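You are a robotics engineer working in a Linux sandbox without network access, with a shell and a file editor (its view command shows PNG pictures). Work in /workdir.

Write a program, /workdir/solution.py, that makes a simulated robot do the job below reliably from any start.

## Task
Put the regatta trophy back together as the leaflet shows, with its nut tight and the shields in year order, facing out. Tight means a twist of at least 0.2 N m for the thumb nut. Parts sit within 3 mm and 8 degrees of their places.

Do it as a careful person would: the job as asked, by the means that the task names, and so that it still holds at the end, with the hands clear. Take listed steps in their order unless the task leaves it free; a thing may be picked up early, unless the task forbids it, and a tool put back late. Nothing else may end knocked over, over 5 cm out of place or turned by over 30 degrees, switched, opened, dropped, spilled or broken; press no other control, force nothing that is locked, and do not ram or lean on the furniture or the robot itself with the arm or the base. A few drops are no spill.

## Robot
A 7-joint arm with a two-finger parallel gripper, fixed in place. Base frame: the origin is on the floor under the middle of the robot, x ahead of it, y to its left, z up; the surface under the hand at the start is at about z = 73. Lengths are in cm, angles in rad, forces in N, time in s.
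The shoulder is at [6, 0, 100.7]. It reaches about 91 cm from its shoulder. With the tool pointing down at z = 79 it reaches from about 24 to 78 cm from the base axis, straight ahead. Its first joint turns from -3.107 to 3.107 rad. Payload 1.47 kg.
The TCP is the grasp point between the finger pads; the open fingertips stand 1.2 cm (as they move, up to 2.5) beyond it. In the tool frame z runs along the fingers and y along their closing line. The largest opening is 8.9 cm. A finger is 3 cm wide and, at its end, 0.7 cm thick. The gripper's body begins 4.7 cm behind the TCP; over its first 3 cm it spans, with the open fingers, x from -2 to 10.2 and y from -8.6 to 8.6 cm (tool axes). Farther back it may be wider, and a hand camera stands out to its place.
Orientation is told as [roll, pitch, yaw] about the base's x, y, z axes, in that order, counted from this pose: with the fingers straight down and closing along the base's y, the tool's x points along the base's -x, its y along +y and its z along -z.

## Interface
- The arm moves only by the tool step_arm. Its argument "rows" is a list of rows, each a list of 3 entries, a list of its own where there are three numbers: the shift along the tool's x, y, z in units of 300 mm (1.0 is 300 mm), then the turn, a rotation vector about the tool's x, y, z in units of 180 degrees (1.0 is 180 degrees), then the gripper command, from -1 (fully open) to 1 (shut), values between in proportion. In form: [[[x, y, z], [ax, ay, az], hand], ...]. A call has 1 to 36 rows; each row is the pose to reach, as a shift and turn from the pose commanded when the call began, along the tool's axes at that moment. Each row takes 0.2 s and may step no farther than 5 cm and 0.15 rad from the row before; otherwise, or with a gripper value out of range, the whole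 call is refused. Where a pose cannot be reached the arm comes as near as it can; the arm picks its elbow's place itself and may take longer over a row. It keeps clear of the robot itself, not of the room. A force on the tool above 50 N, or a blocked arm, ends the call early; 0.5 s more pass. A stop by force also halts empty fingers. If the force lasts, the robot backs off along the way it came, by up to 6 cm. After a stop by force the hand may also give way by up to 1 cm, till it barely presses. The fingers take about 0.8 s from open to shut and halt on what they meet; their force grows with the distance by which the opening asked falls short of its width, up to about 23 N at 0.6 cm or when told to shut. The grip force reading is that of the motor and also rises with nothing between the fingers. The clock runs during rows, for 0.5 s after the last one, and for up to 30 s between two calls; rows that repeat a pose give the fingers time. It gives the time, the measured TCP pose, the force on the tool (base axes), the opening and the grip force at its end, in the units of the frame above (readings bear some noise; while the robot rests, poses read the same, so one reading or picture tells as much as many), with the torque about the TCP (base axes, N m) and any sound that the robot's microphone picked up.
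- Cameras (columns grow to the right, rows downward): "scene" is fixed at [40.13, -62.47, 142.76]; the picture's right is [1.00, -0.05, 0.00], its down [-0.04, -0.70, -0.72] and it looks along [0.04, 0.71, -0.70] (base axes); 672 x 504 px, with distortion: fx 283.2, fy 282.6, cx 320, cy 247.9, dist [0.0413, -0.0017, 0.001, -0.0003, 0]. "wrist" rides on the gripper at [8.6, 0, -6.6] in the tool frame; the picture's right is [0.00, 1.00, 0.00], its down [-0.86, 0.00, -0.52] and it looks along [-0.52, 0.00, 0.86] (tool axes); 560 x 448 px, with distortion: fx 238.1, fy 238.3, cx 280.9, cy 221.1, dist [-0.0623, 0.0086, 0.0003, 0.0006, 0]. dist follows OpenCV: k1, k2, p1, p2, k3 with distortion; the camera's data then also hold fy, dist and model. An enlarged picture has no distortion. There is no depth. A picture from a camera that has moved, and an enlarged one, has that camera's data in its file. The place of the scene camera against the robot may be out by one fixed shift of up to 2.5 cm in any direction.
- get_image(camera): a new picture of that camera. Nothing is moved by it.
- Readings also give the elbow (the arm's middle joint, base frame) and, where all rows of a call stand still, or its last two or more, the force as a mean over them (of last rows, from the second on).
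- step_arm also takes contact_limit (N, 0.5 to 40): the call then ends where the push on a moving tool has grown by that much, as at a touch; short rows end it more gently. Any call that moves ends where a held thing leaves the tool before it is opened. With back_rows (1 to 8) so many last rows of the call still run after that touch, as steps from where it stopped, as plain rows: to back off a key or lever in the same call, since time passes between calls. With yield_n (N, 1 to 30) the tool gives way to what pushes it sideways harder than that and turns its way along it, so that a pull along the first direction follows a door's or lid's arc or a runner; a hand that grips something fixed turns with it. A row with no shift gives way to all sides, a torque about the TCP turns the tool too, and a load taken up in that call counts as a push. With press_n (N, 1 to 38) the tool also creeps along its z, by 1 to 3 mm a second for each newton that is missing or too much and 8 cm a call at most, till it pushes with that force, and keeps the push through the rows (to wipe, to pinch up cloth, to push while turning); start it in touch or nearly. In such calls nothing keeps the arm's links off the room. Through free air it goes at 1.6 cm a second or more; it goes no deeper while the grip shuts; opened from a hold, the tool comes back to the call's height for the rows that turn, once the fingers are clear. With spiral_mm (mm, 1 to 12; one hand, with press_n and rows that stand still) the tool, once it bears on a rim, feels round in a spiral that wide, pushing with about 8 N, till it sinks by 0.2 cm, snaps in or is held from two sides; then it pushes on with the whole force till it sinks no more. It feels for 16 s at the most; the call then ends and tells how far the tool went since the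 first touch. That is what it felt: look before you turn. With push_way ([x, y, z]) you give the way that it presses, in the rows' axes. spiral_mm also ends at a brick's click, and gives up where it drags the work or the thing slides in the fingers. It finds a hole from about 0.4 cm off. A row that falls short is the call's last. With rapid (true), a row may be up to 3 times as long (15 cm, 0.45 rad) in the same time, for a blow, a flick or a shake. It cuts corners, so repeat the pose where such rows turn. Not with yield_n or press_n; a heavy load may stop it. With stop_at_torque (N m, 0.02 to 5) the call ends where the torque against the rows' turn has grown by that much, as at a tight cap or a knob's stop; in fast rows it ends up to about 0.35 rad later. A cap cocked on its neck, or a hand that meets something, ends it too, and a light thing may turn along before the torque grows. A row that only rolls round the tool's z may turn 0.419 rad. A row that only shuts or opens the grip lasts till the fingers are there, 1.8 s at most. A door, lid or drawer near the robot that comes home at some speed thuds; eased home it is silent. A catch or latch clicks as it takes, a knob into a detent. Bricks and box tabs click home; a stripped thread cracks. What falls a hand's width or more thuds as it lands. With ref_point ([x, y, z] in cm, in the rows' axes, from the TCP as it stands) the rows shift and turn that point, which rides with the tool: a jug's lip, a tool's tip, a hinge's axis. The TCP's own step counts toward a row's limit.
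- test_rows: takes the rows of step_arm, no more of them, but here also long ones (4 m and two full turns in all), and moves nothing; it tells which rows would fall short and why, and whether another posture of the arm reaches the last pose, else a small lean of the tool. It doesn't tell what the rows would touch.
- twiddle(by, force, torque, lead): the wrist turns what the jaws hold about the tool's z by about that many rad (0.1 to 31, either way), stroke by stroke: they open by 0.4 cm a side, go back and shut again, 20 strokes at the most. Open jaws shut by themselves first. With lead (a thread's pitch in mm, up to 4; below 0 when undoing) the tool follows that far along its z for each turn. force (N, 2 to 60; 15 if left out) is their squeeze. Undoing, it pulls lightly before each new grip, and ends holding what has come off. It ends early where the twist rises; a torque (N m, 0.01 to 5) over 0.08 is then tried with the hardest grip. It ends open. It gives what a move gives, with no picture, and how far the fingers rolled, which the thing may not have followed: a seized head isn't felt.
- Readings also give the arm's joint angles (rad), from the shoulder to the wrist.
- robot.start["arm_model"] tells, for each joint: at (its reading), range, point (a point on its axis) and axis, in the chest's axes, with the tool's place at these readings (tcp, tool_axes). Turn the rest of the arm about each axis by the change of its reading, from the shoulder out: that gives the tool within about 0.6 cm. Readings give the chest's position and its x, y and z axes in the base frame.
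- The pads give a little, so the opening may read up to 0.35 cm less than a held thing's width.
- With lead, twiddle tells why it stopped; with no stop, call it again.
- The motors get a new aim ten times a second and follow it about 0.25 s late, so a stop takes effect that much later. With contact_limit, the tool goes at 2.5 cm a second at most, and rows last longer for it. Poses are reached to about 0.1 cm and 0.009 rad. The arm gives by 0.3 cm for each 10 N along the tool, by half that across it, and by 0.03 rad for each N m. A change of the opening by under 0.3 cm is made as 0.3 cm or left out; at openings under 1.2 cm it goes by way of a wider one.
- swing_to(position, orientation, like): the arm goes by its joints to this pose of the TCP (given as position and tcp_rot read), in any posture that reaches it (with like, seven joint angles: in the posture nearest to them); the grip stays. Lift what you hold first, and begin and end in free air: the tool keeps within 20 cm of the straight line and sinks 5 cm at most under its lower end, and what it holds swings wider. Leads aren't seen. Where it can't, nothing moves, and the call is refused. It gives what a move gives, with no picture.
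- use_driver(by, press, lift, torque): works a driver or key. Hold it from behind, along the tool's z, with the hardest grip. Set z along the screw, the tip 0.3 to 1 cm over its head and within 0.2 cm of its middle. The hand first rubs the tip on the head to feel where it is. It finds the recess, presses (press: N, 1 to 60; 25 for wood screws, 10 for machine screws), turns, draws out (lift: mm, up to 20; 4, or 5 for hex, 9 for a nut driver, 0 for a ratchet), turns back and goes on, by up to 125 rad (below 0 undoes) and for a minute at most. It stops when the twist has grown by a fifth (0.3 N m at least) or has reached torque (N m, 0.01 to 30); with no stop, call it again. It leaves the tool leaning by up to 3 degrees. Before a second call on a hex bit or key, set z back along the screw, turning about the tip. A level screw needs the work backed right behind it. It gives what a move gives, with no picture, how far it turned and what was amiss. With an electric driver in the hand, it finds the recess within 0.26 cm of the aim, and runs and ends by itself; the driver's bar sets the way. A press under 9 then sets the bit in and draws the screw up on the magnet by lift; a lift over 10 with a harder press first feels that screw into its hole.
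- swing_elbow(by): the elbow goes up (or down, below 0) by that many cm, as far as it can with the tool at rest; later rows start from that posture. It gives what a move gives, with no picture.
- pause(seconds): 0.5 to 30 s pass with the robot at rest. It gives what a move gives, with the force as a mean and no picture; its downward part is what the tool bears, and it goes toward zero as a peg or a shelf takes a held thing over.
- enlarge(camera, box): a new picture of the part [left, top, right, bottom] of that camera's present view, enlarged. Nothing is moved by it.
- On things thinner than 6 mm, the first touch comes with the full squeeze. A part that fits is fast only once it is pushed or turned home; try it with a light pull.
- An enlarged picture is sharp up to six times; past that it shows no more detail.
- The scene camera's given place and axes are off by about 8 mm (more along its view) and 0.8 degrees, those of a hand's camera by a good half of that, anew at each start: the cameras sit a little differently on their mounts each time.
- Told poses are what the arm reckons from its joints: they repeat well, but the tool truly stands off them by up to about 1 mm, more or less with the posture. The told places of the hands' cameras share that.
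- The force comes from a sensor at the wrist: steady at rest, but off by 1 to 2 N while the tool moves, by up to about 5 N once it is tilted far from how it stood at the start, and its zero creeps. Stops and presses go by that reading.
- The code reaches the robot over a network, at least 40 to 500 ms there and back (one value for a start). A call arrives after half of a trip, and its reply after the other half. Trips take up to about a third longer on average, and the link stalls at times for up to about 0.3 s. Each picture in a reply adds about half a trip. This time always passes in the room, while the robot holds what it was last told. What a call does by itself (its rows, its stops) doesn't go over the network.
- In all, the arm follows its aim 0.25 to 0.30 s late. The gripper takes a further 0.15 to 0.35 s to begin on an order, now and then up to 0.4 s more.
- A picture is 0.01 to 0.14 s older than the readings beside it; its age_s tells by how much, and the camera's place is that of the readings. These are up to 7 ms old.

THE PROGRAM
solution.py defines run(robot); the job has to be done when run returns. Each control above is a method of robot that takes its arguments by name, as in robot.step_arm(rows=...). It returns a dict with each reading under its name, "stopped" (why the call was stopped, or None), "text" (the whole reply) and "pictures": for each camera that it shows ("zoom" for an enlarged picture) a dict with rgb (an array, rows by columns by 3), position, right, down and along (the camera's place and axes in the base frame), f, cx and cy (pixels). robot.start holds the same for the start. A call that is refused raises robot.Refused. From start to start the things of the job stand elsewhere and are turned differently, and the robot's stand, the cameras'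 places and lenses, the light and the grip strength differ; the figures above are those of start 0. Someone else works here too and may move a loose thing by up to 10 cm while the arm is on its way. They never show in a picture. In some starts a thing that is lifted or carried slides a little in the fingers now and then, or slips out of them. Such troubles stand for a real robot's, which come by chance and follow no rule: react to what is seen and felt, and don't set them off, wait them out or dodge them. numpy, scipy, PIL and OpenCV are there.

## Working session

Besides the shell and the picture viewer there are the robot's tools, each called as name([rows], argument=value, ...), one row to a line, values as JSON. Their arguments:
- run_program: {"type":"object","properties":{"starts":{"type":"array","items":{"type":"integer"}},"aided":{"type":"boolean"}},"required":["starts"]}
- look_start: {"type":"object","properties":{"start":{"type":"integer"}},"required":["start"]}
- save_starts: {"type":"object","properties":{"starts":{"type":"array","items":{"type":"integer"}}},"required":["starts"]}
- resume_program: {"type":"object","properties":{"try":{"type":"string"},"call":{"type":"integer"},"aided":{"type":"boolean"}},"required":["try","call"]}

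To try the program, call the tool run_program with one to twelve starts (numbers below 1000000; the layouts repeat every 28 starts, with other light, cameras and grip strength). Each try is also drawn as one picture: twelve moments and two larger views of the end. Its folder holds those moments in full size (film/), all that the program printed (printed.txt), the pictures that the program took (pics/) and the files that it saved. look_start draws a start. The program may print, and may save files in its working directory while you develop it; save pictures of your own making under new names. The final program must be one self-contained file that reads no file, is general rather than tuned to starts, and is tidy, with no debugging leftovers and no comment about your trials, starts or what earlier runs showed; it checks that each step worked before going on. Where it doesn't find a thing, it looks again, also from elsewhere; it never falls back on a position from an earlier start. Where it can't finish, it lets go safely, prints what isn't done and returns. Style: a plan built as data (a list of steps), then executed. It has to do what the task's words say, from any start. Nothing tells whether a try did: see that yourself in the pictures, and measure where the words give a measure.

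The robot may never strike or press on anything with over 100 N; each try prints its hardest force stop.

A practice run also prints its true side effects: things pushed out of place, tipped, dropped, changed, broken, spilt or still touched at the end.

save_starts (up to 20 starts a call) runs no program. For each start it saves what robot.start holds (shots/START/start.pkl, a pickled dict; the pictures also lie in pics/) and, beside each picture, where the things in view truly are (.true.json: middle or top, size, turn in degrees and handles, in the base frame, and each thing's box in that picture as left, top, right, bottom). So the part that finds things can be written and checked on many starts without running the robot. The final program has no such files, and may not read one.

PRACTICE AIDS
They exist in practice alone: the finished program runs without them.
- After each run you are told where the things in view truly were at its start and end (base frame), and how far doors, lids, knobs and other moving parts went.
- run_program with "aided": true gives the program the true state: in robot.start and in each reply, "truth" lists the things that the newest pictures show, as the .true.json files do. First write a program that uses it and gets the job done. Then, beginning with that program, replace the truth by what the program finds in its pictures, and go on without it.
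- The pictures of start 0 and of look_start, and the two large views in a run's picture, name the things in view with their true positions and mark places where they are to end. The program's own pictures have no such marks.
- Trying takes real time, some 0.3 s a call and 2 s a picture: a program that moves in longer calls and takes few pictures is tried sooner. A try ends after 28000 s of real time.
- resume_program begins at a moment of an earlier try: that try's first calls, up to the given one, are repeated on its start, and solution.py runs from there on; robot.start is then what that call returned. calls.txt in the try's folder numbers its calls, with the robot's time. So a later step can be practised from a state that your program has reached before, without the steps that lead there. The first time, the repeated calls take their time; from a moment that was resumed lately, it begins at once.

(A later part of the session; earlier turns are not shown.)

run_program(starts=[4,5,6,7,8,9,10,11,12,13,14,1], aided=true)

```text
start 4: the program crashed; ended at 21 s after 15 calls; force stops 0; side effects: none; picture: runs/014_start4/film.png
truly, at the start (base frame, cm): trophy plinth middle [44.6, 43.5, 80.2], turned 44.0 degrees; round tier middle [28.3, 44.5, 73.9], turned 91.0 degrees; bell foot middle [14.6, 68.8, 73.8], turned -178.0 degrees; column middle [39.0, 60.7, 74.3], turned 68.0 degrees; sea disc middle [14.8, 45.0, 73.6], turned 159.0 degrees; boat hull middle [16.2, 55.1, 74.3], turned 133.0 degrees; mainsail middle [53.9, 30.7, 83.0], turned -29.0 degrees; jib sail middle [63.7, 25.3, 81.3], turned -29.0 degrees; rudder middle [54.9, 23.3, 76.2], turned -29.0 degrees; year shield middle [43.2, 21.0, 76.0], turned -40.0 degrees; year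 shield middle [30.3, 31.8, 76.0], turned -40.0 degrees; year shield middle [47.5, 17.4, 76.0], turned -40.0 degrees; year shield middle [38.9, 24.6, 76.0], turned -40.0 degrees; year shield middle [34.6, 28.2, 76.0], turned -40.0 degrees; thumb nut middle [27.4, 57.4, 73.7], turned -124.0 degrees; shield strip middle [38.9, 24.6, 74.0], turned -40.0 degrees
truly, at the end (base frame, cm): trophy plinth middle [44.6, 43.5, 80.2], turned 44.0 degrees; round tier middle [28.3, 44.5, 73.9], turned 91.0 degrees; bell foot middle [14.6, 68.8, 73.8], turned -178.0 degrees; column middle [39.0, 60.7, 74.3], turned 68.0 degrees; sea disc middle [14.8, 45.0, 73.6], turned 159.0 degrees; boat hull middle [16.2, 55.1, 74.3], turned 133.0 degrees; mainsail middle [53.9, 30.7, 83.0], turned -29.0 degrees; jib sail middle [63.7, 25.3, 81.3], turned -29.0 degrees; rudder middle [54.9, 23.3, 76.2], turned -29.0 degrees; year shield middle [43.2, 21.0, 76.0], turned -40.0 degrees; year shield middle [30.3, 31.8, 76.0], turned -40.0 degrees; year shield middle [47.5, 17.4, 76.0], turned -40.0 degrees; year shield middle [38.9, 24.6, 76.0], turned -40.0 degrees; year shield middle [34.6, 28.2, 76.0], turned -40.0 degrees; thumb nut middle [27.4, 57.4, 73.7], turned -124.0 degrees
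Traceback (most recent call last):
  File "solution.py", line 983, in run
    from_truth(job)
    ~~~~~~~~~~^^^^^
  File "solution.py", line 972, in from_truth
    th["leaflet"].put(T([n for n in DEV["truth"] if "leaf" in n][0]))
                        ~~~~~~~~~~~~~~~~~~~~~~~~~~~~~~~~~~~~~~~~^^^
IndexError: list index out of range

start 5: the program crashed; ended at 16 s after 14 calls; force stops 0; side effects: none; picture: runs/014_start5/film.png
truly, at the start (base frame, cm): trophy plinth middle [43.2, 48.7, 80.2], turned -37.0 degrees; round tier middle [27.3, 59.3, 73.9], turned 96.0 degrees; bell foot middle [16.5, 70.8, 73.8], turned -106.0 degrees; column middle [26.4, 69.2, 74.3], turned 89.0 degrees; sea disc middle [15.4, 54.7, 73.6], turned -162.0 degrees; boat hull middle [27.1, 39.6, 74.3], turned -49.0 degrees; mainsail middle [62.4, 34.9, 83.0], turned -74.0 degrees; jib sail middle [65.6, 24.3, 81.3], turned -74.0 degrees; rudder middle [57.9, 29.0, 76.2], turned -74.0 degrees; year shield middle [52.6, 9.5, 76.0], turned -60.0 degrees; year shield middle [44.2, 24.1, 76.0], turned -60.0 degrees; year shield middle [55.4, 4.7, 76.0], turned -60.0 degrees; year shield middle [49.8, 14.4, 76.0], turned -60.0 degrees; year shield middle [47.0, 19.2, 76.0], turned -60.0 degrees; thumb nut middle [13.9, 45.4, 73.7], turned -126.0 degrees; red lead middle [-2.6, 72.3, 73.3]
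truly, at the end (base frame, cm): trophy plinth middle [43.2, 48.7, 80.2], turned -37.0 degrees; round tier middle [27.3, 59.3, 73.9], turned 96.0 degrees; bell foot middle [16.5, 70.8, 73.8], turned -106.0 degrees; column middle [26.4, 69.2, 74.3], turned 89.0 degrees; sea disc middle [15.4, 54.7, 73.6], turned -162.0 degrees; boat hull middle [27.1, 39.6, 74.3], turned -49.0 degrees; mainsail middle [62.4, 34.9, 83.0], turned -74.0 degrees; jib sail middle [65.6, 24.3, 81.3], turned -74.0 degrees; rudder middle [57.9, 29.0, 76.2], turned -74.0 degrees; year shield middle [52.6, 9.5, 76.0], turned -60.0 degrees; year shield middle [44.2, 24.1, 76.0], turned -60.0 degrees; year shield middle [55.4, 4.7, 76.0], turned -60.0 degrees; year shield middle [49.8, 14.4, 76.0], turned -60.0 degrees; year shield middle [47.0, 19.2, 76.0], turned -60.0 degrees; thumb nut middle [13.9, 45.4, 73.7], turned -126.0 degrees
Traceback (most recent call last):
  File "solution.py", line 983, in run
    from_truth(job)
    ~~~~~~~~~~^^^^^
  File "solution.py", line 972, in from_truth
    th["leaflet"].put(T([n for n in DEV["truth"] if "leaf" in n][0]))
                        ~~~~~~~~~~~~~~~~~~~~~~~~~~~~~~~~~~~~~~~~^^^
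IndexError: list index out of range

start 6: the program crashed; ended at 17 s after 14 calls; force stops 0; side effects: none; picture: runs/014_start6/film.png
truly, at the start (base frame, cm): trophy plinth middle [41.9, 42.4, 80.2], turned -61.0 degrees; round tier middle [18.2, 74.7, 73.9], turned 38.0 degrees; bell foot middle [27.1, 69.9, 73.8], turned -139.0 degrees; column middle [8.4, 63.9, 74.3], turned -175.0 degrees; sea disc middle [20.7, 63.0, 73.6], turned -17.0 degrees; boat hull middle [5.6, 54.5, 74.3], turned -58.0 degrees; mainsail middle [59.0, 29.2, 83.0], turned -35.0 degrees; jib sail middle [68.1, 22.8, 81.3], turned -35.0 degrees; rudder middle [59.2, 21.7, 76.2], turned -35.0 degrees; year shield middle [33.8, 22.0, 76.0], turned -62.0 degrees; year shield middle [26.0, 36.8, 76.0], turned -62.0 degrees; year shield middle [36.4, 17.0, 76.0], turned -62.0 degrees; year shield middle [31.2, 26.9, 76.0], turned -62.0 degrees; year shield middle [28.6, 31.9, 76.0], turned -62.0 degrees; thumb nut middle [16.1, 39.7, 73.7], turned 114.0 degrees; shield strip middle [31.2, 26.9, 74.0], turned -62.0 degrees
truly, at the end (base frame, cm): trophy plinth middle [41.9, 42.4, 80.2], turned -61.0 degrees; round tier middle [18.2, 74.7, 73.9], turned 38.0 degrees; bell foot middle [27.1, 69.9, 73.8], turned -139.0 degrees; column middle [8.4, 63.9, 74.3], turned -175.0 degrees; sea disc middle [20.7, 63.0, 73.6], turned -17.0 degrees; boat hull middle [5.6, 54.5, 74.3], turned -58.0 degrees; mainsail middle [59.0, 29.2, 83.0], turned -35.0 degrees; jib sail middle [68.1, 22.8, 81.3], turned -35.0 degrees; rudder middle [59.2, 21.7, 76.2], turned -35.0 degrees; year shield middle [33.8, 22.0, 76.0], turned -62.0 degrees; year shield middle [26.0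, 36.8, 76.0], turned -62.0 degrees; year shield middle [36.4, 17.0, 76.0], turned -62.0 degrees; year shield middle [31.2, 26.9, 76.0], turned -62.0 degrees; year shield middle [28.6, 31.9, 76.0], turned -62.0 degrees; thumb nut middle [16.1, 39.7, 73.7], turned 114.0 degrees
Traceback (most recent call last):
  File "solution.py", line 983, in run
    from_truth(job)
    ~~~~~~~~~~^^^^^
  File "solution.py", line 972, in from_truth
    th["leaflet"].put(T([n for n in DEV["truth"] if "leaf" in n][0]))
                        ~~~~~~~~~~~~~~~~~~~~~~~~~~~~~~~~~~~~~~~~^^^
IndexError: list index out of range

start 7: the program crashed; ended at 56 s after 41 calls; force stops 0; side effects: none; picture: runs/014_start7/film.png
truly, at the start (base frame, cm): trophy plinth middle [37.4, 39.6, 80.2], turned -45.0 degrees; round tier middle [19.8, 71.5, 73.9], turned 177.0 degrees; bell foot middle [16.6, 60.5, 73.8], turned -127.0 degrees; column middle [14.8, 53.3, 74.3], turned 6.0 degrees; sea disc middle [19.1, 41.9, 73.6], turned -29.0 degrees; boat hull middle [7.9, 37.7, 74.3], turned -45.0 degrees; mainsail middle [52.0, 23.8, 83.0], turned -42.0 degrees; jib sail middle [60.3, 16.4, 81.3], turned -42.0 degrees; rudder middle [51.3, 16.4, 76.2], turned -42.0 degrees; year shield middle [34.6, 20.1, 76.0], turned -46.0 degrees; year shield middle [22.9, 32.1, 76.0], turned -46.0 degrees; year shield middle [38.5, 16.1, 76.0], turned -46.0 degrees; year shield middle [30.7, 24.1, 76.0], turned -46.0 degrees; year shield middle [26.8, 28.1, 76.0], turned -46.0 degrees; thumb nut middle [3.2, 68.8, 73.7], turned 33.0 degrees; shield strip middle [30.7, 24.1, 74.0], turned -46.0 degrees
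truly, at the end (base frame, cm): trophy plinth middle [37.4, 39.6, 80.2], turned -45.0 degrees; round tier middle [19.8, 71.5, 73.9], turned 177.0 degrees; bell foot middle [16.6, 60.5, 73.8], turned -127.0 degrees; column middle [14.8, 53.3, 74.3], turned 6.0 degrees; sea disc middle [19.1, 41.9, 73.6], turned -29.0 degrees; boat hull middle [7.9, 37.7, 74.3], turned -45.0 degrees; mainsail middle [52.0, 23.8, 83.0], turned -42.0 degrees; jib sail middle [60.3, 16.4, 81.3], turned -42.0 degrees; rudder middle [51.3, 16.4, 76.2], turned -42.0 degrees; year shield middle [34.6, 20.1, 76.0], turned -46.0 degrees; year shield middle [22.9, 32.1, 76.0], turned -46.0 degrees; year shield middle [38.5, 16.1, 76.0], turned -46.0 degrees; year shield middle [30.7, 24.1, 76.0], turned -46.0 degrees; year shield middle [26.8, 28.1, 76.0], turned -46.0 degrees; thumb nut middle [3.2, 68.8, 73.7], turned 33.0 degrees; shield strip middle [30.7, 24.1, 74.0], turned -46.0 degrees
mount [ 0.058  0.163 -0.965] [ 0.005 -0.003  0.005]
Traceback (most recent call last):
  File "solution.py", line 989, in run
    if job.eye.visit(apply(strip.pose, (0, 0, 3.5)), 26, yaw_of(strip.pose) + side * 1.57, (-0.2, 0, 0.2)):
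       ~~~~~~~~~~~~~^^^^^^^^^^^^^^^^^^^^^^^^^^^^^^^^^^^^^^^^^^^^^^^^^^^^^^^^^^^^^^^^^^^^^^^^^^^^^^^^^^^^^^
  File "solution.py", line 686, in visit
    self.arm.travel(T, stance.angles)
    ~~~~~~~~~~~~~~~^^^^^^^^^^^^^^^^^^
  File "solution.py", line 637, in travel
    raise Trouble(f"the arm cannot swing there: {refusal}") from None
<run_path>.Trouble: the arm cannot swing there: it found no way there; nothing moved

start 8: the program crashed; ended at 22 s after 14 calls; force stops 0; side effects: none; picture: runs/014_start8/film.png
truly, at the start (base frame, cm): trophy plinth middle [63.4, 22.0, 80.2], turned -42.0 degrees; round tier middle [40.8, 28.0, 73.9], turned 115.0 degrees; bell foot middle [52.1, 40.8, 73.8], turned 137.0 degrees; column middle [47.9, 57.7, 74.3], turned -162.0 degrees; sea disc middle [27.6, 42.4, 73.6], turned -51.0 degrees; boat hull middle [31.4, 23.2, 74.3], turned -49.0 degrees; mainsail middle [76.8, 4.4, 83.0], turned -27.0 degrees; jib sail middle [86.6, -0.7, 81.3], turned -27.0 degrees; rudder middle [77.9, -3.0, 76.2], turned -27.0 degrees; year shield middle [60.5, -4.0, 76.0], turned -49.0 degrees; year shield middle [49.5, 8.6, 76.0], turned -49.0 degrees; year shield middle [64.2, -8.2, 76.0], turned -49.0 degrees; year shield middle [56.8, 0.2, 76.0], turned -49.0 degrees; year shield middle [53.2, 4.4, 76.0], turned -49.0 degrees; thumb nut middle [47.4, 20.2, 73.7], turned 161.0 degrees; shield strip middle [56.8, 0.2, 74.0], turned -49.0 degrees
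truly, at the end (base frame, cm): trophy plinth middle [63.4, 22.0, 80.2], turned -42.0 degrees; round tier middle [40.8, 28.0, 73.9], turned 115.0 degrees; bell foot middle [52.1, 40.8, 73.8], turned 137.0 degrees; column middle [47.9, 57.7, 74.3], turned -162.0 degrees; sea disc middle [27.6, 42.4, 73.6], turned -51.0 degrees; boat hull middle [31.4, 23.2, 74.3], turned -49.0 degrees; mainsail middle [76.8, 4.4, 83.0], turned -27.0 degrees; jib sail middle [86.6, -0.7, 81.3], turned -27.0 degrees; rudder middle [77.9, -3.0, 76.2], turned -27.0 degrees; year shield middle [60.5, -4.0, 76.0], turned -49.0 degrees; year shield middle [49.5, 8.6, 76.0], turned -49.0 degrees; year shield middle [64.2, -8.2, 76.0], turned -49.0 degrees; year shield middle [56.8, 0.2, 76.0], turned -49.0 degrees; year shield middle [53.2, 4.4, 76.0], turned -49.0 degrees; thumb nut middle [47.4, 20.2, 73.7], turned 161.0 degrees
Traceback (most recent call last):
  File "solution.py", line 983, in run
    from_truth(job)
    ~~~~~~~~~~^^^^^
  File "solution.py", line 972, in from_truth
    th["leaflet"].put(T([n for n in DEV["truth"] if "leaf" in n][0]))
                        ~~~~~~~~~~~~~~~~~~~~~~~~~~~~~~~~~~~~~~~~^^^
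IndexError: list index out of range

start 9: the program ran to its end; ended at 705 s after 412 calls; force stops 0; side effects: none; picture: runs/014_start9/film.png
truly, at the start (base frame, cm): trophy plinth middle [30.0, 45.7, 80.2], turned -48.0 degrees; round tier middle [5.9, 65.6, 73.9], turned 57.0 degrees; bell foot middle [18.3, 32.8, 73.8], turned -82.0 degrees; column middle [17.9, 67.2, 74.3], turned 105.0 degrees; sea disc middle [0.3, 74.1, 73.6], turned 143.0 degrees; boat hull middle [5.8, 45.1, 74.3], turned -45.0 degrees; mainsail middle [46.5, 30.7, 83.0], turned -53.0 degrees; jib sail middle [53.3, 21.9, 81.3], turned -53.0 degrees; rudder middle [44.4, 23.6, 76.2], turned -53.0 degrees; year shield middle [36.0, 15.3, 76.0], turned -36.0 degrees; year shield middle [22.3, 25.1, 76.0], turned -36.0 degrees; year shield middle [40.6, 12.1, 76.0], turned -36.0 degrees; year shield middle [31.4, 18.6, 76.0], turned -36.0 degrees; year shield middle [26.9, 21.8, 76.0], turned -36.0 degrees; thumb nut middle [-4.3, 59.9, 73.7], turned -24.0 degrees
truly, at the end (base frame, cm): trophy plinth middle [30.0, 45.7, 80.2], turned -48.0 degrees; round tier middle [30.5, 46.2, 77.3], turned 41.0 degrees; bell foot middle [30.5, 46.2, 79.0], turned -71.0 degrees; sea disc middle [30.6, 46.1, 83.0], turned 111.0 degrees; boat hull middle [30.0, 46.8, 84.9], turned -48.0 degrees; mainsail middle [31.1, 45.6, 91.9], turned -48.0 degrees; jib sail middle [25.8, 51.5, 90.1], turned -47.0 degrees; rudder middle [34.8, 41.5, 85.0], turned -49.0 degrees; year shield middle [34.1, 31.0, 73.2], turned -115.0 degrees; year shield middle [24.0, 45.9, 77.4], turned -48.0 degrees; year shield middle [40.5, 12.1, 76.0], turned -37.0 degrees; year shield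 middle [29.5, 39.6, 77.4], turned -49.0 degrees; year shield middle [26.9, 21.8, 76.0], turned -35.0 degrees; thumb nut middle [30.6, 46.1, 87.4], turned 147.0 degrees; leaflet middle [45.9, 59.3, 86.3], turned -47.0 degrees

start 10: the program ran to its end; ended at 583 s after 391 calls; force stops 4, the hardest at 125 N; side effects: none; picture: runs/014_start10/film.png
truly, at the start (base frame, cm): trophy plinth middle [60.3, -22.0, 80.2], turned 79.0 degrees; round tier middle [52.4, -1.1, 73.9], turned 84.0 degrees; bell foot middle [63.9, -4.2, 73.8], turned -36.0 degrees; column middle [77.5, 6.3, 74.3], turned 141.0 degrees; sea disc middle [57.6, 14.4, 73.6], turned -8.0 degrees; boat hull middle [40.8, -6.4, 74.3], turned -101.0 degrees; mainsail middle [61.4, -50.0, 83.0], turned -64.0 degrees; jib sail middle [66.3, -60.0, 81.3], turned -64.0 degrees; rudder middle [57.9, -56.5, 76.2], turned -64.0 degrees; year shield middle [38.9, -47.4, 76.0], turned -96.0 degrees; year shield middle [40.6, -30.6, 76.0], turned -96.0 degrees; year shield middle [38.3, -52.9, 76.0], turned -96.0 degrees; year shield middle [39.4, -41.8, 76.0], turned -96.0 degrees; year shield middle [40.0, -36.2, 76.0], turned -96.0 degrees; thumb nut middle [72.0, 0.1, 73.7], turned 104.0 degrees; red plug middle [56.0, 22.2, 73.6], turned -90.0 degrees
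truly, at the end (base frame, cm): trophy plinth middle [60.3, -22.0, 80.2], turned 79.0 degrees; round tier middle [59.6, -21.8, 77.3], turned 80.0 degrees; bell foot middle [59.7, -21.8, 79.0], turned 124.0 degrees; column middle [77.5, 6.3, 74.3], turned 141.0 degrees; sea disc middle [59.7, -21.8, 80.4], turned -33.0 degrees; boat hull middle [59.5, -22.7, 82.3], turned 80.0 degrees; mainsail middle [59.9, -22.1, 92.1], turned 83.0 degrees; jib sail middle [66.3, -60.0, 81.3], turned -64.0 degrees; rudder middle [57.9, -56.5, 76.2], turned -64.0 degrees; year shield middle [63.1, -31.0, 77.4], turned 80.0 degrees; year shield middle [64.0, -26.9, 77.4], turned 80.0 degrees; year shield middle [64.7, -22.8, 77.4], turned 79.0 degrees; year shield middle [65.5, -18.7, 77.4], turned 80.0 degrees; year shield middle [66.3, -14.5, 77.4], turned 80.0 degrees; thumb nut middle [59.6, -21.8, 87.4], turned -109.0 degrees; leaflet middle [80.6, -28.0, 86.3], turned -90.0 degrees

start 11: the program crashed; ended at 42 s after 28 calls; force stops 0; side effects: none; picture: runs/014_start11/film.png
truly, at the start (base frame, cm): trophy plinth middle [54.1, 3.9, 80.2], turned -89.0 degrees; round tier middle [42.3, 3.9, 73.9], turned 107.0 degrees; bell foot middle [51.6, 46.8, 73.8], turned 15.0 degrees; column middle [37.9, 42.7, 74.3], turned 151.0 degrees; sea disc middle [51.9, 27.6, 73.6], turned 49.0 degrees; boat hull middle [37.9, 26.8, 74.3], turned 113.0 degrees; mainsail middle [58.4, -17.0, 83.0], turned -81.0 degrees; jib sail middle [60.2, -28.0, 81.3], turned -81.0 degrees; rudder middle [53.2, -22.3, 76.2], turned -81.0 degrees; year shield middle [36.7, -21.7, 76.0], turned -104.0 degrees; year shield middle [40.7, -5.4, 76.0], turned -104.0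 degrees; year shield middle [35.4, -27.2, 76.0], turned -104.0 degrees; year shield middle [38.1, -16.3, 76.0], turned -104.0 degrees; year shield middle [39.4, -10.8, 76.0], turned -104.0 degrees; thumb nut middle [31.4, 10.1, 73.7], turned -179.0 degrees; sail block middle [56.1, -21.6, 75.2], turned -81.0 degrees
truly, at the end (base frame, cm): trophy plinth middle [54.1, 3.9, 80.2], turned -89.0 degrees; round tier middle [42.3, 3.9, 73.9], turned 107.0 degrees; bell foot middle [51.6, 46.8, 73.8], turned 15.0 degrees; column middle [37.9, 42.7, 74.3], turned 151.0 degrees; sea disc middle [51.9, 27.6, 73.6], turned 49.0 degrees; boat hull middle [37.9, 26.8, 74.3], turned 113.0 degrees; mainsail middle [58.4, -17.0, 83.0], turned -81.0 degrees; jib sail middle [60.2, -28.0, 81.3], turned -81.0 degrees; rudder middle [53.2, -22.3, 76.2], turned -81.0 degrees; year shield middle [36.7, -21.7, 76.0], turned -104.0 degrees; year shield middle [40.7, -5.4, 76.0], turned -104.0 degrees; year shield middle [35.4, -27.2, 76.0], turned -104.0 degrees; year shield middle [38.1, -16.3, 76.0], turned -104.0 degrees; year shield middle [39.4, -10.8, 76.0], turned -104.0 degrees; thumb nut middle [31.4, 10.1, 73.7], turned -179.0 degrees; leaflet middle [74.2, 7.5, 86.3], turned -89.0 degrees
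Traceback (most recent call last):
  File "solution.py", line 985, in run
    job.eye.calibrate(job.things["plinth"])
    ~~~~~~~~~~~~~~~~~^^^^^^^^^^^^^^^^^^^^^^
  File "solution.py", line 696, in calibrate
    if not self.visit(apply(plinth.pose, (0, 0, 4)), 27, heading + turn, (lean, 0.2)):
           ~~~~~~~~~~^^^^^^^^^^^^^^^^^^^^^^^^^^^^^^^^^^^^^^^^^^^^^^^^^^^^^^^^^^^^^^^^
  File "solution.py", line 686, in visit
    self.arm.travel(T, stance.angles)
    ~~~~~~~~~~~~~~~^^^^^^^^^^^^^^^^^^
  File "solution.py", line 637, in travel
    raise Trouble(f"the arm cannot swing there: {refusal}") from None
<run_path>.Trouble: the arm cannot swing there: it found no way there; nothing moved

start 12: the program crashed; ended at 21 s after 14 calls; force stops 0; side effects: none; picture: runs/014_start12/film.png
truly, at the start (base frame, cm): trophy plinth middle [36.9, 43.3, 80.2], turned -68.0 degrees; round tier middle [-4.7, 63.0, 73.9], turned -50.0 degrees; bell foot middle [25.6, 59.1, 73.8], turned -143.0 degrees; column middle [2.3, 47.8, 74.3], turned 14.0 degrees; sea disc middle [12.2, 58.6, 73.6], turned 34.0 degrees; boat hull middle [14.7, 40.7, 74.3], turned -54.0 degrees; mainsail middle [51.0, 26.8, 83.0], turned -38.0 degrees; jib sail middle [59.8, 20.0, 81.3], turned -38.0 degrees; rudder middle [50.8, 19.4, 76.2], turned -38.0 degrees; year shield middle [39.1, 15.3, 76.0], turned -42.0 degrees; year shield middle [26.6, 26.5, 76.0], turned -42.0 degrees; year shield middle [43.3, 11.6, 76.0], turned -42.0 degrees; year shield middle [35.0, 19.1, 76.0], turned -42.0 degrees; year shield middle [30.8, 22.8, 76.0], turned -42.0 degrees; thumb nut middle [10.5, 78.5, 73.7], turned -119.0 degrees; sail block middle [52.5, 21.9, 75.2], turned -38.0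 degrees
truly, at the end (base frame, cm): trophy plinth middle [36.9, 43.3, 80.2], turned -68.0 degrees; round tier middle [-4.7, 63.0, 73.9], turned -50.0 degrees; bell foot middle [25.6, 59.1, 73.8], turned -143.0 degrees; column middle [2.3, 47.8, 74.3], turned 14.0 degrees; sea disc middle [12.2, 58.6, 73.6], turned 34.0 degrees; boat hull middle [14.7, 40.7, 74.3], turned -54.0 degrees; mainsail middle [51.0, 26.8, 83.0], turned -38.0 degrees; jib sail middle [59.8, 20.0, 81.3], turned -38.0 degrees; rudder middle [50.8, 19.4, 76.2], turned -38.0 degrees; year shield middle [39.1, 15.3, 76.0], turned -42.0 degrees; year shield middle [26.6, 26.5, 76.0], turned -42.0 degrees; year shield middle [43.3, 11.6, 76.0], turned -42.0 degrees; year shield middle [35.0, 19.1, 76.0], turned -42.0 degrees; year shield middle [30.8, 22.8, 76.0], turned -42.0 degrees; thumb nut middle [10.5, 78.5, 73.7], turned -119.0 degrees
Traceback (most recent call last):
  File "solution.py", line 983, in run
    from_truth(job)
    ~~~~~~~~~~^^^^^
  File "solution.py", line 972, in from_truth
    th["leaflet"].put(T([n for n in DEV["truth"] if "leaf" in n][0]))
                        ~~~~~~~~~~~~~~~~~~~~~~~~~~~~~~~~~~~~~~~~^^^
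IndexError: list index out of range

start 13: the program crashed; ended at 48 s after 37 calls; force stops 0; side effects: none; picture: runs/014_start13/film.png
truly, at the start (base frame, cm): trophy plinth middle [42.1, 42.4, 80.2], turned -37.0 degrees; round tier middle [24.7, 51.7, 73.9], turned -43.0 degrees; bell foot middle [32.2, 78.2, 73.8], turned -124.0 degrees; column middle [11.4, 62.9, 74.3], turned -100.0 degrees; sea disc middle [22.9, 60.2, 73.6], turned 53.0 degrees; boat hull middle [21.3, 37.4, 74.3], turned -78.0 degrees; mainsail middle [57.1, 25.9, 83.0], turned -50.0 degrees; jib sail middle [64.2, 17.4, 81.3], turned -50.0 degrees; rudder middle [55.3, 18.7, 76.2], turned -50.0 degrees; year shield middle [46.5, 14.0, 76.0], turned -34.0 degrees; year shield middle [32.5, 23.4, 76.0], turned -34.0 degrees; year shield middle [51.1, 10.9, 76.0], turned -34.0 degrees; year shield middle [41.8, 17.1, 76.0], turned -34.0 degrees; year shield middle [37.2, 20.3, 76.0], turned -34.0 degrees; thumb nut middle [10.9, 55.8, 73.7], turned -34.0 degrees; shield strip middle [41.8, 17.1, 74.0], turned -34.0 degrees
truly, at the end (base frame, cm): trophy plinth middle [37.5, 36.0, 80.2], turned -37.0 degrees; round tier middle [24.7, 51.7, 73.9], turned -43.0 degrees; bell foot middle [32.2, 78.2, 73.8], turned -124.0 degrees; column middle [11.4, 62.9, 74.3], turned -100.0 degrees; sea disc middle [22.9, 60.2, 73.6], turned 53.0 degrees; boat hull middle [21.3, 37.4, 74.3], turned -78.0 degrees; mainsail middle [57.1, 25.9, 83.0], turned -50.0 degrees; jib sail middle [64.2, 17.4, 81.3], turned -50.0 degrees; rudder middle [55.3, 18.7, 76.2], turned -50.0 degrees; year shield middle [46.5, 14.0, 76.0], turned -34.0 degrees; year shield middle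 [32.5, 23.4, 76.0], turned -34.0 degrees; year shield middle [51.1, 10.9, 76.0], turned -34.0 degrees; year shield middle [41.8, 17.1, 76.0], turned -34.0 degrees; year shield middle [37.2, 20.3, 76.0], turned -34.0 degrees; thumb nut middle [10.9, 55.8, 73.7], turned -34.0 degrees; leaflet middle [54.7, 59.9, 86.3], turned -45.0 degrees
   MOVED trophy plinth [42.1, 42.4, 80.2] [38.1, 36.8, 80.2] -37.0 -37.0 0 call 20
   MOVED trophy plinth [38.1, 36.8, 80.2] [37.5, 36.0, 80.2] -37.0 -37.0 0 call 21
Traceback (most recent call last):
  File "solution.py", line 985, in run
    job.eye.calibrate(job.things["plinth"])
    ~~~~~~~~~~~~~~~~~^^^^^^^^^^^^^^^^^^^^^^
  File "solution.py", line 710, in calibrate
    raise Trouble("the plinth did not show well enough to set up the camera")
<run_path>.Trouble: the plinth did not show well enough to set up the camera

start 14: the program ran to its end; ended at 664 s after 416 calls; force stops 0; side effects: none; picture: runs/014_start14/film.png
truly, at the start (base frame, cm): trophy plinth middle [38.7, 37.4, 80.2], turned -45.0 degrees; round tier middle [14.0, 34.2, 73.9], turned -10.0 degrees; bell foot middle [22.0, 73.3, 73.8], turned -94.0 degrees; column middle [6.6, 68.5, 74.3], turned -29.0 degrees; sea disc middle [21.9, 58.2, 73.6], turned 7.0 degrees; boat hull middle [4.4, 47.1, 74.3], turned 129.0 degrees; mainsail middle [57.7, 27.0, 83.0], turned -33.0 degrees; jib sail middle [67.0, 20.9, 81.3], turned -33.0 degrees; rudder middle [58.1, 19.5, 76.2], turned -33.0 degrees; year shield middle [33.9, 16.9, 76.0], turned -41.0 degrees; year shield middle [21.2, 27.9, 76.0], turned -41.0 degrees; year shield middle [38.2, 13.3, 76.0], turned -41.0 degrees; year shield middle [29.7, 20.6, 76.0], turned -41.0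 degrees; year shield middle [25.4, 24.2, 76.0], turned -41.0 degrees; thumb nut middle [25.4, 49.3, 73.7], turned -42.0 degrees; leaflet middle [52.0, 54.8, 86.3], turned -45.0 degrees
truly, at the end (base frame, cm): trophy plinth middle [38.7, 37.4, 80.2], turned -45.0 degrees; round tier middle [39.2, 38.0, 77.3], turned -111.0 degrees; bell foot middle [43.7, 45.2, 73.8], turned 162.0 degrees; sea disc middle [39.2, 37.9, 81.4], turned -23.0 degrees; boat hull middle [38.6, 38.6, 83.3], turned -45.0 degrees; mainsail middle [39.9, 37.8, 91.2], turned -46.0 degrees; jib sail middle [34.2, 43.0, 88.5], turned -44.0 degrees; rudder middle [43.6, 33.5, 83.4], turned -46.0 degrees; year shield middle [29.4, 40.1, 77.4], turned -45.0 degrees; year shield middle [32.6, 37.2, 77.4], turned -44.0 degrees; year shield middle [35.6, 34.3, 77.4], turned -44.0 degrees; year shield middle [38.5, 31.3, 77.4], turned -44.0 degrees; year shield middle [25.3, 24.1, 76.0], turned -40.0 degrees; thumb nut middle [38.1, 41.8, 85.8], turned 148.0 degrees; leaflet middle [52.0, 54.9, 86.3], turned -45.0 degrees; shield strip middle [29.5, 20.4, 74.0], turned -41.0 degrees

start 1: the program crashed; ended at 22 s after 14 calls; force stops 0; side effects: none; picture: runs/014_start1/film.png
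truly, at the start (base frame, cm): trophy plinth middle [47.5, 42.7, 80.2], turned 148.0 degrees; round tier middle [16.7, 68.0, 73.9], turned 62.0 degrees; bell foot middle [33.1, 34.8, 73.8], turned -81.0 degrees; column middle [20.6, 61.7, 74.3], turned -116.0 degrees; sea disc middle [31.0, 60.9, 73.6], turned -163.0 degrees; boat hull middle [18.9, 45.3, 74.3], turned -61.0 degrees; mainsail middle [70.3, 30.8, 83.0], turned -43.0 degrees; jib sail middle [78.4, 23.2, 81.3], turned -43.0 degrees; rudder middle [69.4, 23.4, 76.2], turned -43.0 degrees; year shield middle [51.5, 15.2, 76.0], turned -34.0 degrees; year shield middle [37.7, 24.7, 76.0], turned -34.0 degrees; year shield middle [56.1, 12.0, 76.0], turned -34.0 degrees; year shield middle [46.9, 18.3, 76.0], turned -34.0 degrees; year shield middle [42.3, 21.5, 76.0], turned -34.0 degrees; thumb nut middle [28.9, 27.2, 73.7], turned -10.0 degrees; shield strip middle [46.9, 18.3, 74.0], turned -34.0 degrees
truly, at the end (base frame, cm): trophy plinth middle [47.5, 42.7, 80.2], turned 148.0 degrees; round tier middle [16.7, 68.0, 73.9], turned 62.0 degrees; bell foot middle [33.1, 34.8, 73.8], turned -81.0 degrees; column middle [20.6, 61.7, 74.3], turned -116.0 degrees; sea disc middle [31.0, 60.9, 73.6], turned -163.0 degrees; boat hull middle [18.9, 45.3, 74.3], turned -61.0 degrees; mainsail middle [70.3, 30.8, 83.0], turned -43.0 degrees; jib sail middle [78.4, 23.2, 81.3], turned -43.0 degrees; rudder middle [69.4, 23.4, 76.2], turned -43.0 degrees; year shield middle [51.5, 15.2, 76.0], turned -34.0 degrees; year shield middle [37.7, 24.7, 76.0], turned -34.0 degrees; year shield middle [56.1, 12.0, 76.0], turned -34.0 degrees; year shield middle [46.9, 18.3, 76.0], turned -34.0 degrees; year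 shield middle [42.3, 21.5, 76.0], turned -34.0 degrees; thumb nut middle [28.9, 27.2, 73.7], turned -10.0 degrees
Traceback (most recent call last):
  File "solution.py", line 983, in run
    from_truth(job)
    ~~~~~~~~~~^^^^^
  File "solution.py", line 972, in from_truth
    th["leaflet"].put(T([n for n in DEV["truth"] if "leaf" in n][0]))
                        ~~~~~~~~~~~~~~~~~~~~~~~~~~~~~~~~~~~~~~~~^^^
IndexError: list index out of range
```

```bash
cd /workdir; ls; ls src runs | head -80; wc -l src/* *.py; cat build.sh; cat src/a_head.py src/b_arm.py src/c_shape.py
```

```text
__pycache__
base.py
build.sh
dev_arm.py
dev_log.py
dev_run.py
dev_x.py
dump.py
lib.py
meas.py
montage.py
old
pics
pk.py
runs
shots
solution.py
src
start0
t1.py
t2.py
t3.py
t4.py
t5.py
tmp
runs:
002_start1
004_start0
005_start0
006_start1
006_start10
006_start11
006_start17
006_start2
006_start23
006_start4
006_start8
007_start24
008_start24
009_start23
010_start0
011_start0
012_start0
012_start23
013_start1
013_start2
013_start23
013_start3
014_start1
014_start10
014_start11
014_start12
014_start13
014_start14
014_start4
014_start5
014_start6
014_start7
014_start8
014_start9

src:
a_head.py
b_arm.py
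c_shape.py
d_parts.py
e_view.py
f_motion.py
g_sight.py
h_job.py
    98 src/a_head.py
    65 src/b_arm.py
   100 src/c_shape.py
   111 src/d_parts.py
   138 src/e_view.py
   129 src/f_motion.py
    71 src/g_sight.py
   198 src/h_job.py
    65 base.py
    60 dev_arm.py
    66 dev_log.py
    32 dev_run.py
    19 dev_x.py
     9 dump.py
    36 lib.py
    30 meas.py
    12 montage.py
    14 pk.py
  1008 solution.py
    24 t1.py
    31 t2.py
    14 t3.py
    21 t4.py
     6 t5.py
  2357 total
#!/bin/bash
cd /workdir; cat src/[a-z]_*.py "$@" > solution.py; python -m py_compile solution.py && wc -l solution.py
"""Puts the regatta trophy back together, step by step as its leaflet shows.

Lengths are in cm, angles in rad, forces in N.  A pose is a 4 x 4 matrix.
"""
from collections import namedtuple
from functools import lru_cache

import cv2
import numpy as np
from scipy.optimize import linear_sum_assignment
from scipy.spatial import ConvexHull
from scipy.spatial.transform import Rotation

TABLE = 73.0
UP = np.array([0.0, 0.0, 1.0])


class Trouble(Exception):
    """Something did not go as planned."""


# ---------------------------------------------------------------- poses

def pose(position=(0, 0, 0), turn=(0, 0, 0)):
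    """The pose with this position and this rotation vector."""
    T = np.eye(4)
    T[:3, :3] = cv2.Rodrigues(np.array(turn, float))[0]
    T[:3, 3] = position
    return T


def upright(x=0.0, y=0.0, z=0.0, yaw=0.0):
    return pose((x, y, z), (0, 0, yaw))


def inverse(T):
    out = np.eye(4)
    out[:3, :3] = T[:3, :3].T
    out[:3, 3] = -T[:3, :3].T @ T[:3, 3]
    return out


def apply(T, points):
    return np.asarray(points, float) @ T[:3, :3].T + T[:3, 3]


def turn_of(T):
    return Rotation.from_matrix(T[:3, :3]).as_rotvec()


def yaw_of(T):
    return float(np.arctan2(-T[0, 1], T[1, 1]))


def raised(T, height):
    return pose((0, 0, height)) @ T


def wrap(angle):
    return (angle + np.pi) % (2 * np.pi) - np.pi


def unit(v):
    return v / np.maximum(np.linalg.norm(v, axis=-1, keepdims=True), 1e-12)


def gap_between(A, B):
    """Distance and angle from one pose to another."""
    D = inverse(A) @ B
    return float(np.linalg.norm(D[:3, 3])), float(np.linalg.norm(turn_of(D)))


DOWNWARD = pose(turn=(0, np.pi, 0))


def tool_pose(position, yaw, lean=0.0):
    """The tool pointing down; a lean above 0 lifts the side that bears the camera."""
    return upright(*position, yaw) @ pose(turn=(0, lean, 0)) @ DOWNWARD


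class Frame:
    """A pose within a parent frame.  A fit moves `local` about the expected pose, `home`."""

    def __init__(self, local=np.eye(4), parent=None):
        self.put(local, parent)

    def put(self, local, parent=None):
        self.local, self.home, self.parent = local, local, parent

    @property
    def pose(self):
        return self.local if self.parent is None else self.parent.pose @ self.local

    @property
    def chain(self):
        return [self] + ([] if self.parent is None else self.parent.chain)



# ---------------------------------------------------------------- the arm

class Linkage:
    """Forward and inverse kinematics from the robot's own description."""

    def __init__(self, start):
        model = start["arm_model"]
        chest = np.array(start["chest position"], float)
        self.rest = np.array(model["at"])
        self.limits = np.array(model["range"])
        self.points = np.array(model["point"]) + chest
        self.axes = unit(np.array(model["axis"]))
        self.tool = np.eye(4)
        self.tool[:3, :3] = Rotation.from_matrix(np.array(model["tool_axes"]).T).as_matrix()
        self.tool[:3, 3] = np.array(model["tcp"]) + chest
        self.shoulder = self.points[0]

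    def forward(self, angles):
        """The tool's pose, and a point and the direction of each joint's axis."""
        R, t = np.eye(3), np.zeros(3)
        points, axes = np.empty((7, 3)), np.empty((7, 3))
        for i, change in enumerate(angles - self.rest):
            points[i], axes[i] = R @ self.points[i] + t, R @ self.axes[i]
            step = cv2.Rodrigues(axes[i] * change)[0]
            R, t = step @ R, step @ (t - points[i]) + points[i]
        T = np.eye(4)
        T[:3, :3], T[:3, 3] = R, t
        return T @ self.tool, points, axes

    def bearing(self, position):
        return float(np.arctan2(position[1] - self.shoulder[1], position[0] - self.shoulder[0]))

    def radius(self, position):
        return float(np.hypot(*(position[:2] - self.shoulder[:2])))

    def solve(self, T, swivel=0.0, near=None):
        """Joint angles for a pose, elbow up, with the third joint at swivel; or None."""
        if near is None:
            wrist = T[:3, 3] - 24 * T[:3, 2]
            heading = self.bearing(wrist)
            stretch = np.clip((self.radius(wrist) - 42) / 30, -0.6, 0.9)
            near = [heading - swivel, 0.7 * stretch, swivel, 2.1 - 1.4 * stretch, 0, 1.2,
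                    wrap(heading - yaw_of(T) - np.pi)]
        angles = np.array(near, float)
        angles[2] = swivel
        free = [0, 1, 3, 4, 5, 6]
        for _ in range(30):
            now, points, axes = self.forward(angles)
            miss = np.r_[(T[:3, 3] - now[:3, 3]) / 30, cv2.Rodrigues(T[:3, :3] @ now[:3, :3].T)[0].ravel()]
            if np.linalg.norm(miss) < 1e-3:
                angles[6] = wrap(angles[6])
                return angles
            J = np.c_[np.cross(axes, now[:3, 3] - points) / 30, axes].T[:, free]
            step = np.linalg.solve(J.T @ J + 1e-4 * np.eye(6), J.T @ miss)
            angles[free] += step * min(1.0, 0.5 / np.abs(step).max())
        return None

    def ease(self, angles):
        """How far a posture stays from the joints' ends, full stretch and a straight wrist."""
        if angles is None:
            return -1.0
        room = np.minimum(angles - self.limits[:, 0], self.limits[:, 1] - angles)
        return float(min(room.min(), angles[3] - 0.35, angles[5] - 0.1))


# ---------------------------------------------------------------- shapes

def box(x, y, z):
    """Corners of a box; each argument is a range, or half of a width about zero."""
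    x, y, z = [r if np.ndim(r) else (-r, r) for r in (x, y, z)]
    return np.array([(a, b, c) for a in x for b in y for c in z], float)


def circle(radius, z, count=48):
    a = (np.arange(count) + 0.5) * 2 * np.pi / count
    return np.c_[radius * np.cos(a), radius * np.sin(a), np.full(count, z)]


def turned(*profile, count=48):
    """A solid of revolution about z through these (radius, height) pairs."""
    return np.vstack([circle(radius, z, count) for radius, z in profile])


def plate(outline, half_thickness):
    """A plate in the x-z plane."""
    return np.array([(x, y, z) for x, z in outline for y in (-half_thickness, half_thickness)], float)


def oblong(x, y, half_x, half_y, z):
    return np.array([(x + a * half_x, y + b * half_y, z) for a, b in ((-1, -1), (1, -1), (1, 1), (-1, 1))])


class Shape:
    """Convex solids and closed lines drawn on them, with points along all their edges."""

    def __init__(self, solids, marks=(), spacing=0.25):
        self.corners = [np.array(points, float) for points in solids]
        self.planes, edges = [], []
        for points in self.corners:
            hull = ConvexHull(points)
            self.planes.append(np.unique(hull.equations.round(5), axis=0))
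            normals = hull.equations[:, :3]
            for i, (face, beside) in enumerate(zip(hull.simplices, hull.neighbors)):
                for k, j in enumerate(beside):
                    bend = normals[i] @ normals[j]
                    if j > i and bend < 0.9998:
                        a, b = points[np.delete(face, k)]
                        edges.append((a, b, normals[i], normals[j], bend < 0.93))
        for loop, normal in marks:
            edges += [(a, b, normal, normal, True) for a, b in zip(loop, np.roll(loop, -1, axis=0))]
        rows = []
        for a, b, first, second, sharp in edges:
            length = np.linalg.norm(b - a)
            count = max(1, round(length / spacing))
            rows += [np.r_[a + (b - a) * (k + 0.5) / count, (b - a) / length, first, second, sharp,
                           length / count] for k in range(count)]
        rows = np.array(rows)
        self.points, self.along, self.first, self.second = np.split(rows[:, :12], 4, axis=1)
        self.sharp, self.lengths = rows[:, 12] > 0, rows[:, 13]
        self.vertices = np.vstack(self.corners)
        self.middle = (self.vertices.min(0) + self.vertices.max(0)) / 2
        self.radius = np.linalg.norm(self.vertices - self.middle, axis=1).max()

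    def hides(self, points, eye, margin=-0.02):
        """Which of these points lie behind the shape as seen from the eye (shape's frame)."""
        hidden = np.zeros(len(points), bool)
        aside = np.linalg.norm(np.cross(unit(points - eye), self.middle - eye), axis=1)
        near = np.flatnonzero(aside < self.radius + margin)
        for planes in self.planes if len(near) else ():
            start = points[near] @ planes[:, :3].T + planes[:, 3] - margin
            rate = (eye - points[near]) @ planes[:, :3].T
            rate[np.abs(rate) < 1e-9] = 1e-9
            enter = np.where(rate < 0, -start / rate, 0.0).max(axis=1)
            leave = np.where(rate > 0, -start / rate, 1.0).min(axis=1)
            hidden[near] |= np.maximum(enter, 0.0) < np.minimum(leave, 1.0)
        return hidden

    def seen_from(self, eye):
        """Indices of the edge points that show from the eye (shape's frame)."""
        sight = unit(eye - self.points)
        a, b = (sight * self.first).sum(1), (sight * self.second).sum(1)
        index = np.flatnonzero(np.where(self.sharp, np.maximum(a, b) > 0.02, a * b < 0))
        return index[~self.hides(self.points[index], eye)]

    def distance(self, points, most):
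        """About how near these points (shape's frame) come to the shape, if nearer than `most`."""
        for corners, planes in zip(self.corners, self.planes):
            near = points[((points > corners.min(0) - most) & (points < corners.max(0) + most)).all(1)]
            if len(near):
                most = min(most, (near @ planes[:, :3].T + planes[:, 3]).max(axis=1).min())
            if most < 0:
                break
        return float(most)


def distance_between(first, A, second, B, most):
    """About how near two shapes at these poses come to each other, if nearer than `most`."""
    D = inverse(A) @ B
    if np.linalg.norm(apply(D, second.middle) - first.middle) > first.radius + second.radius + most:
        return most
    most = first.distance(apply(D, second.points), most)
    return second.distance(apply(inverse(D), first.points), most)
```

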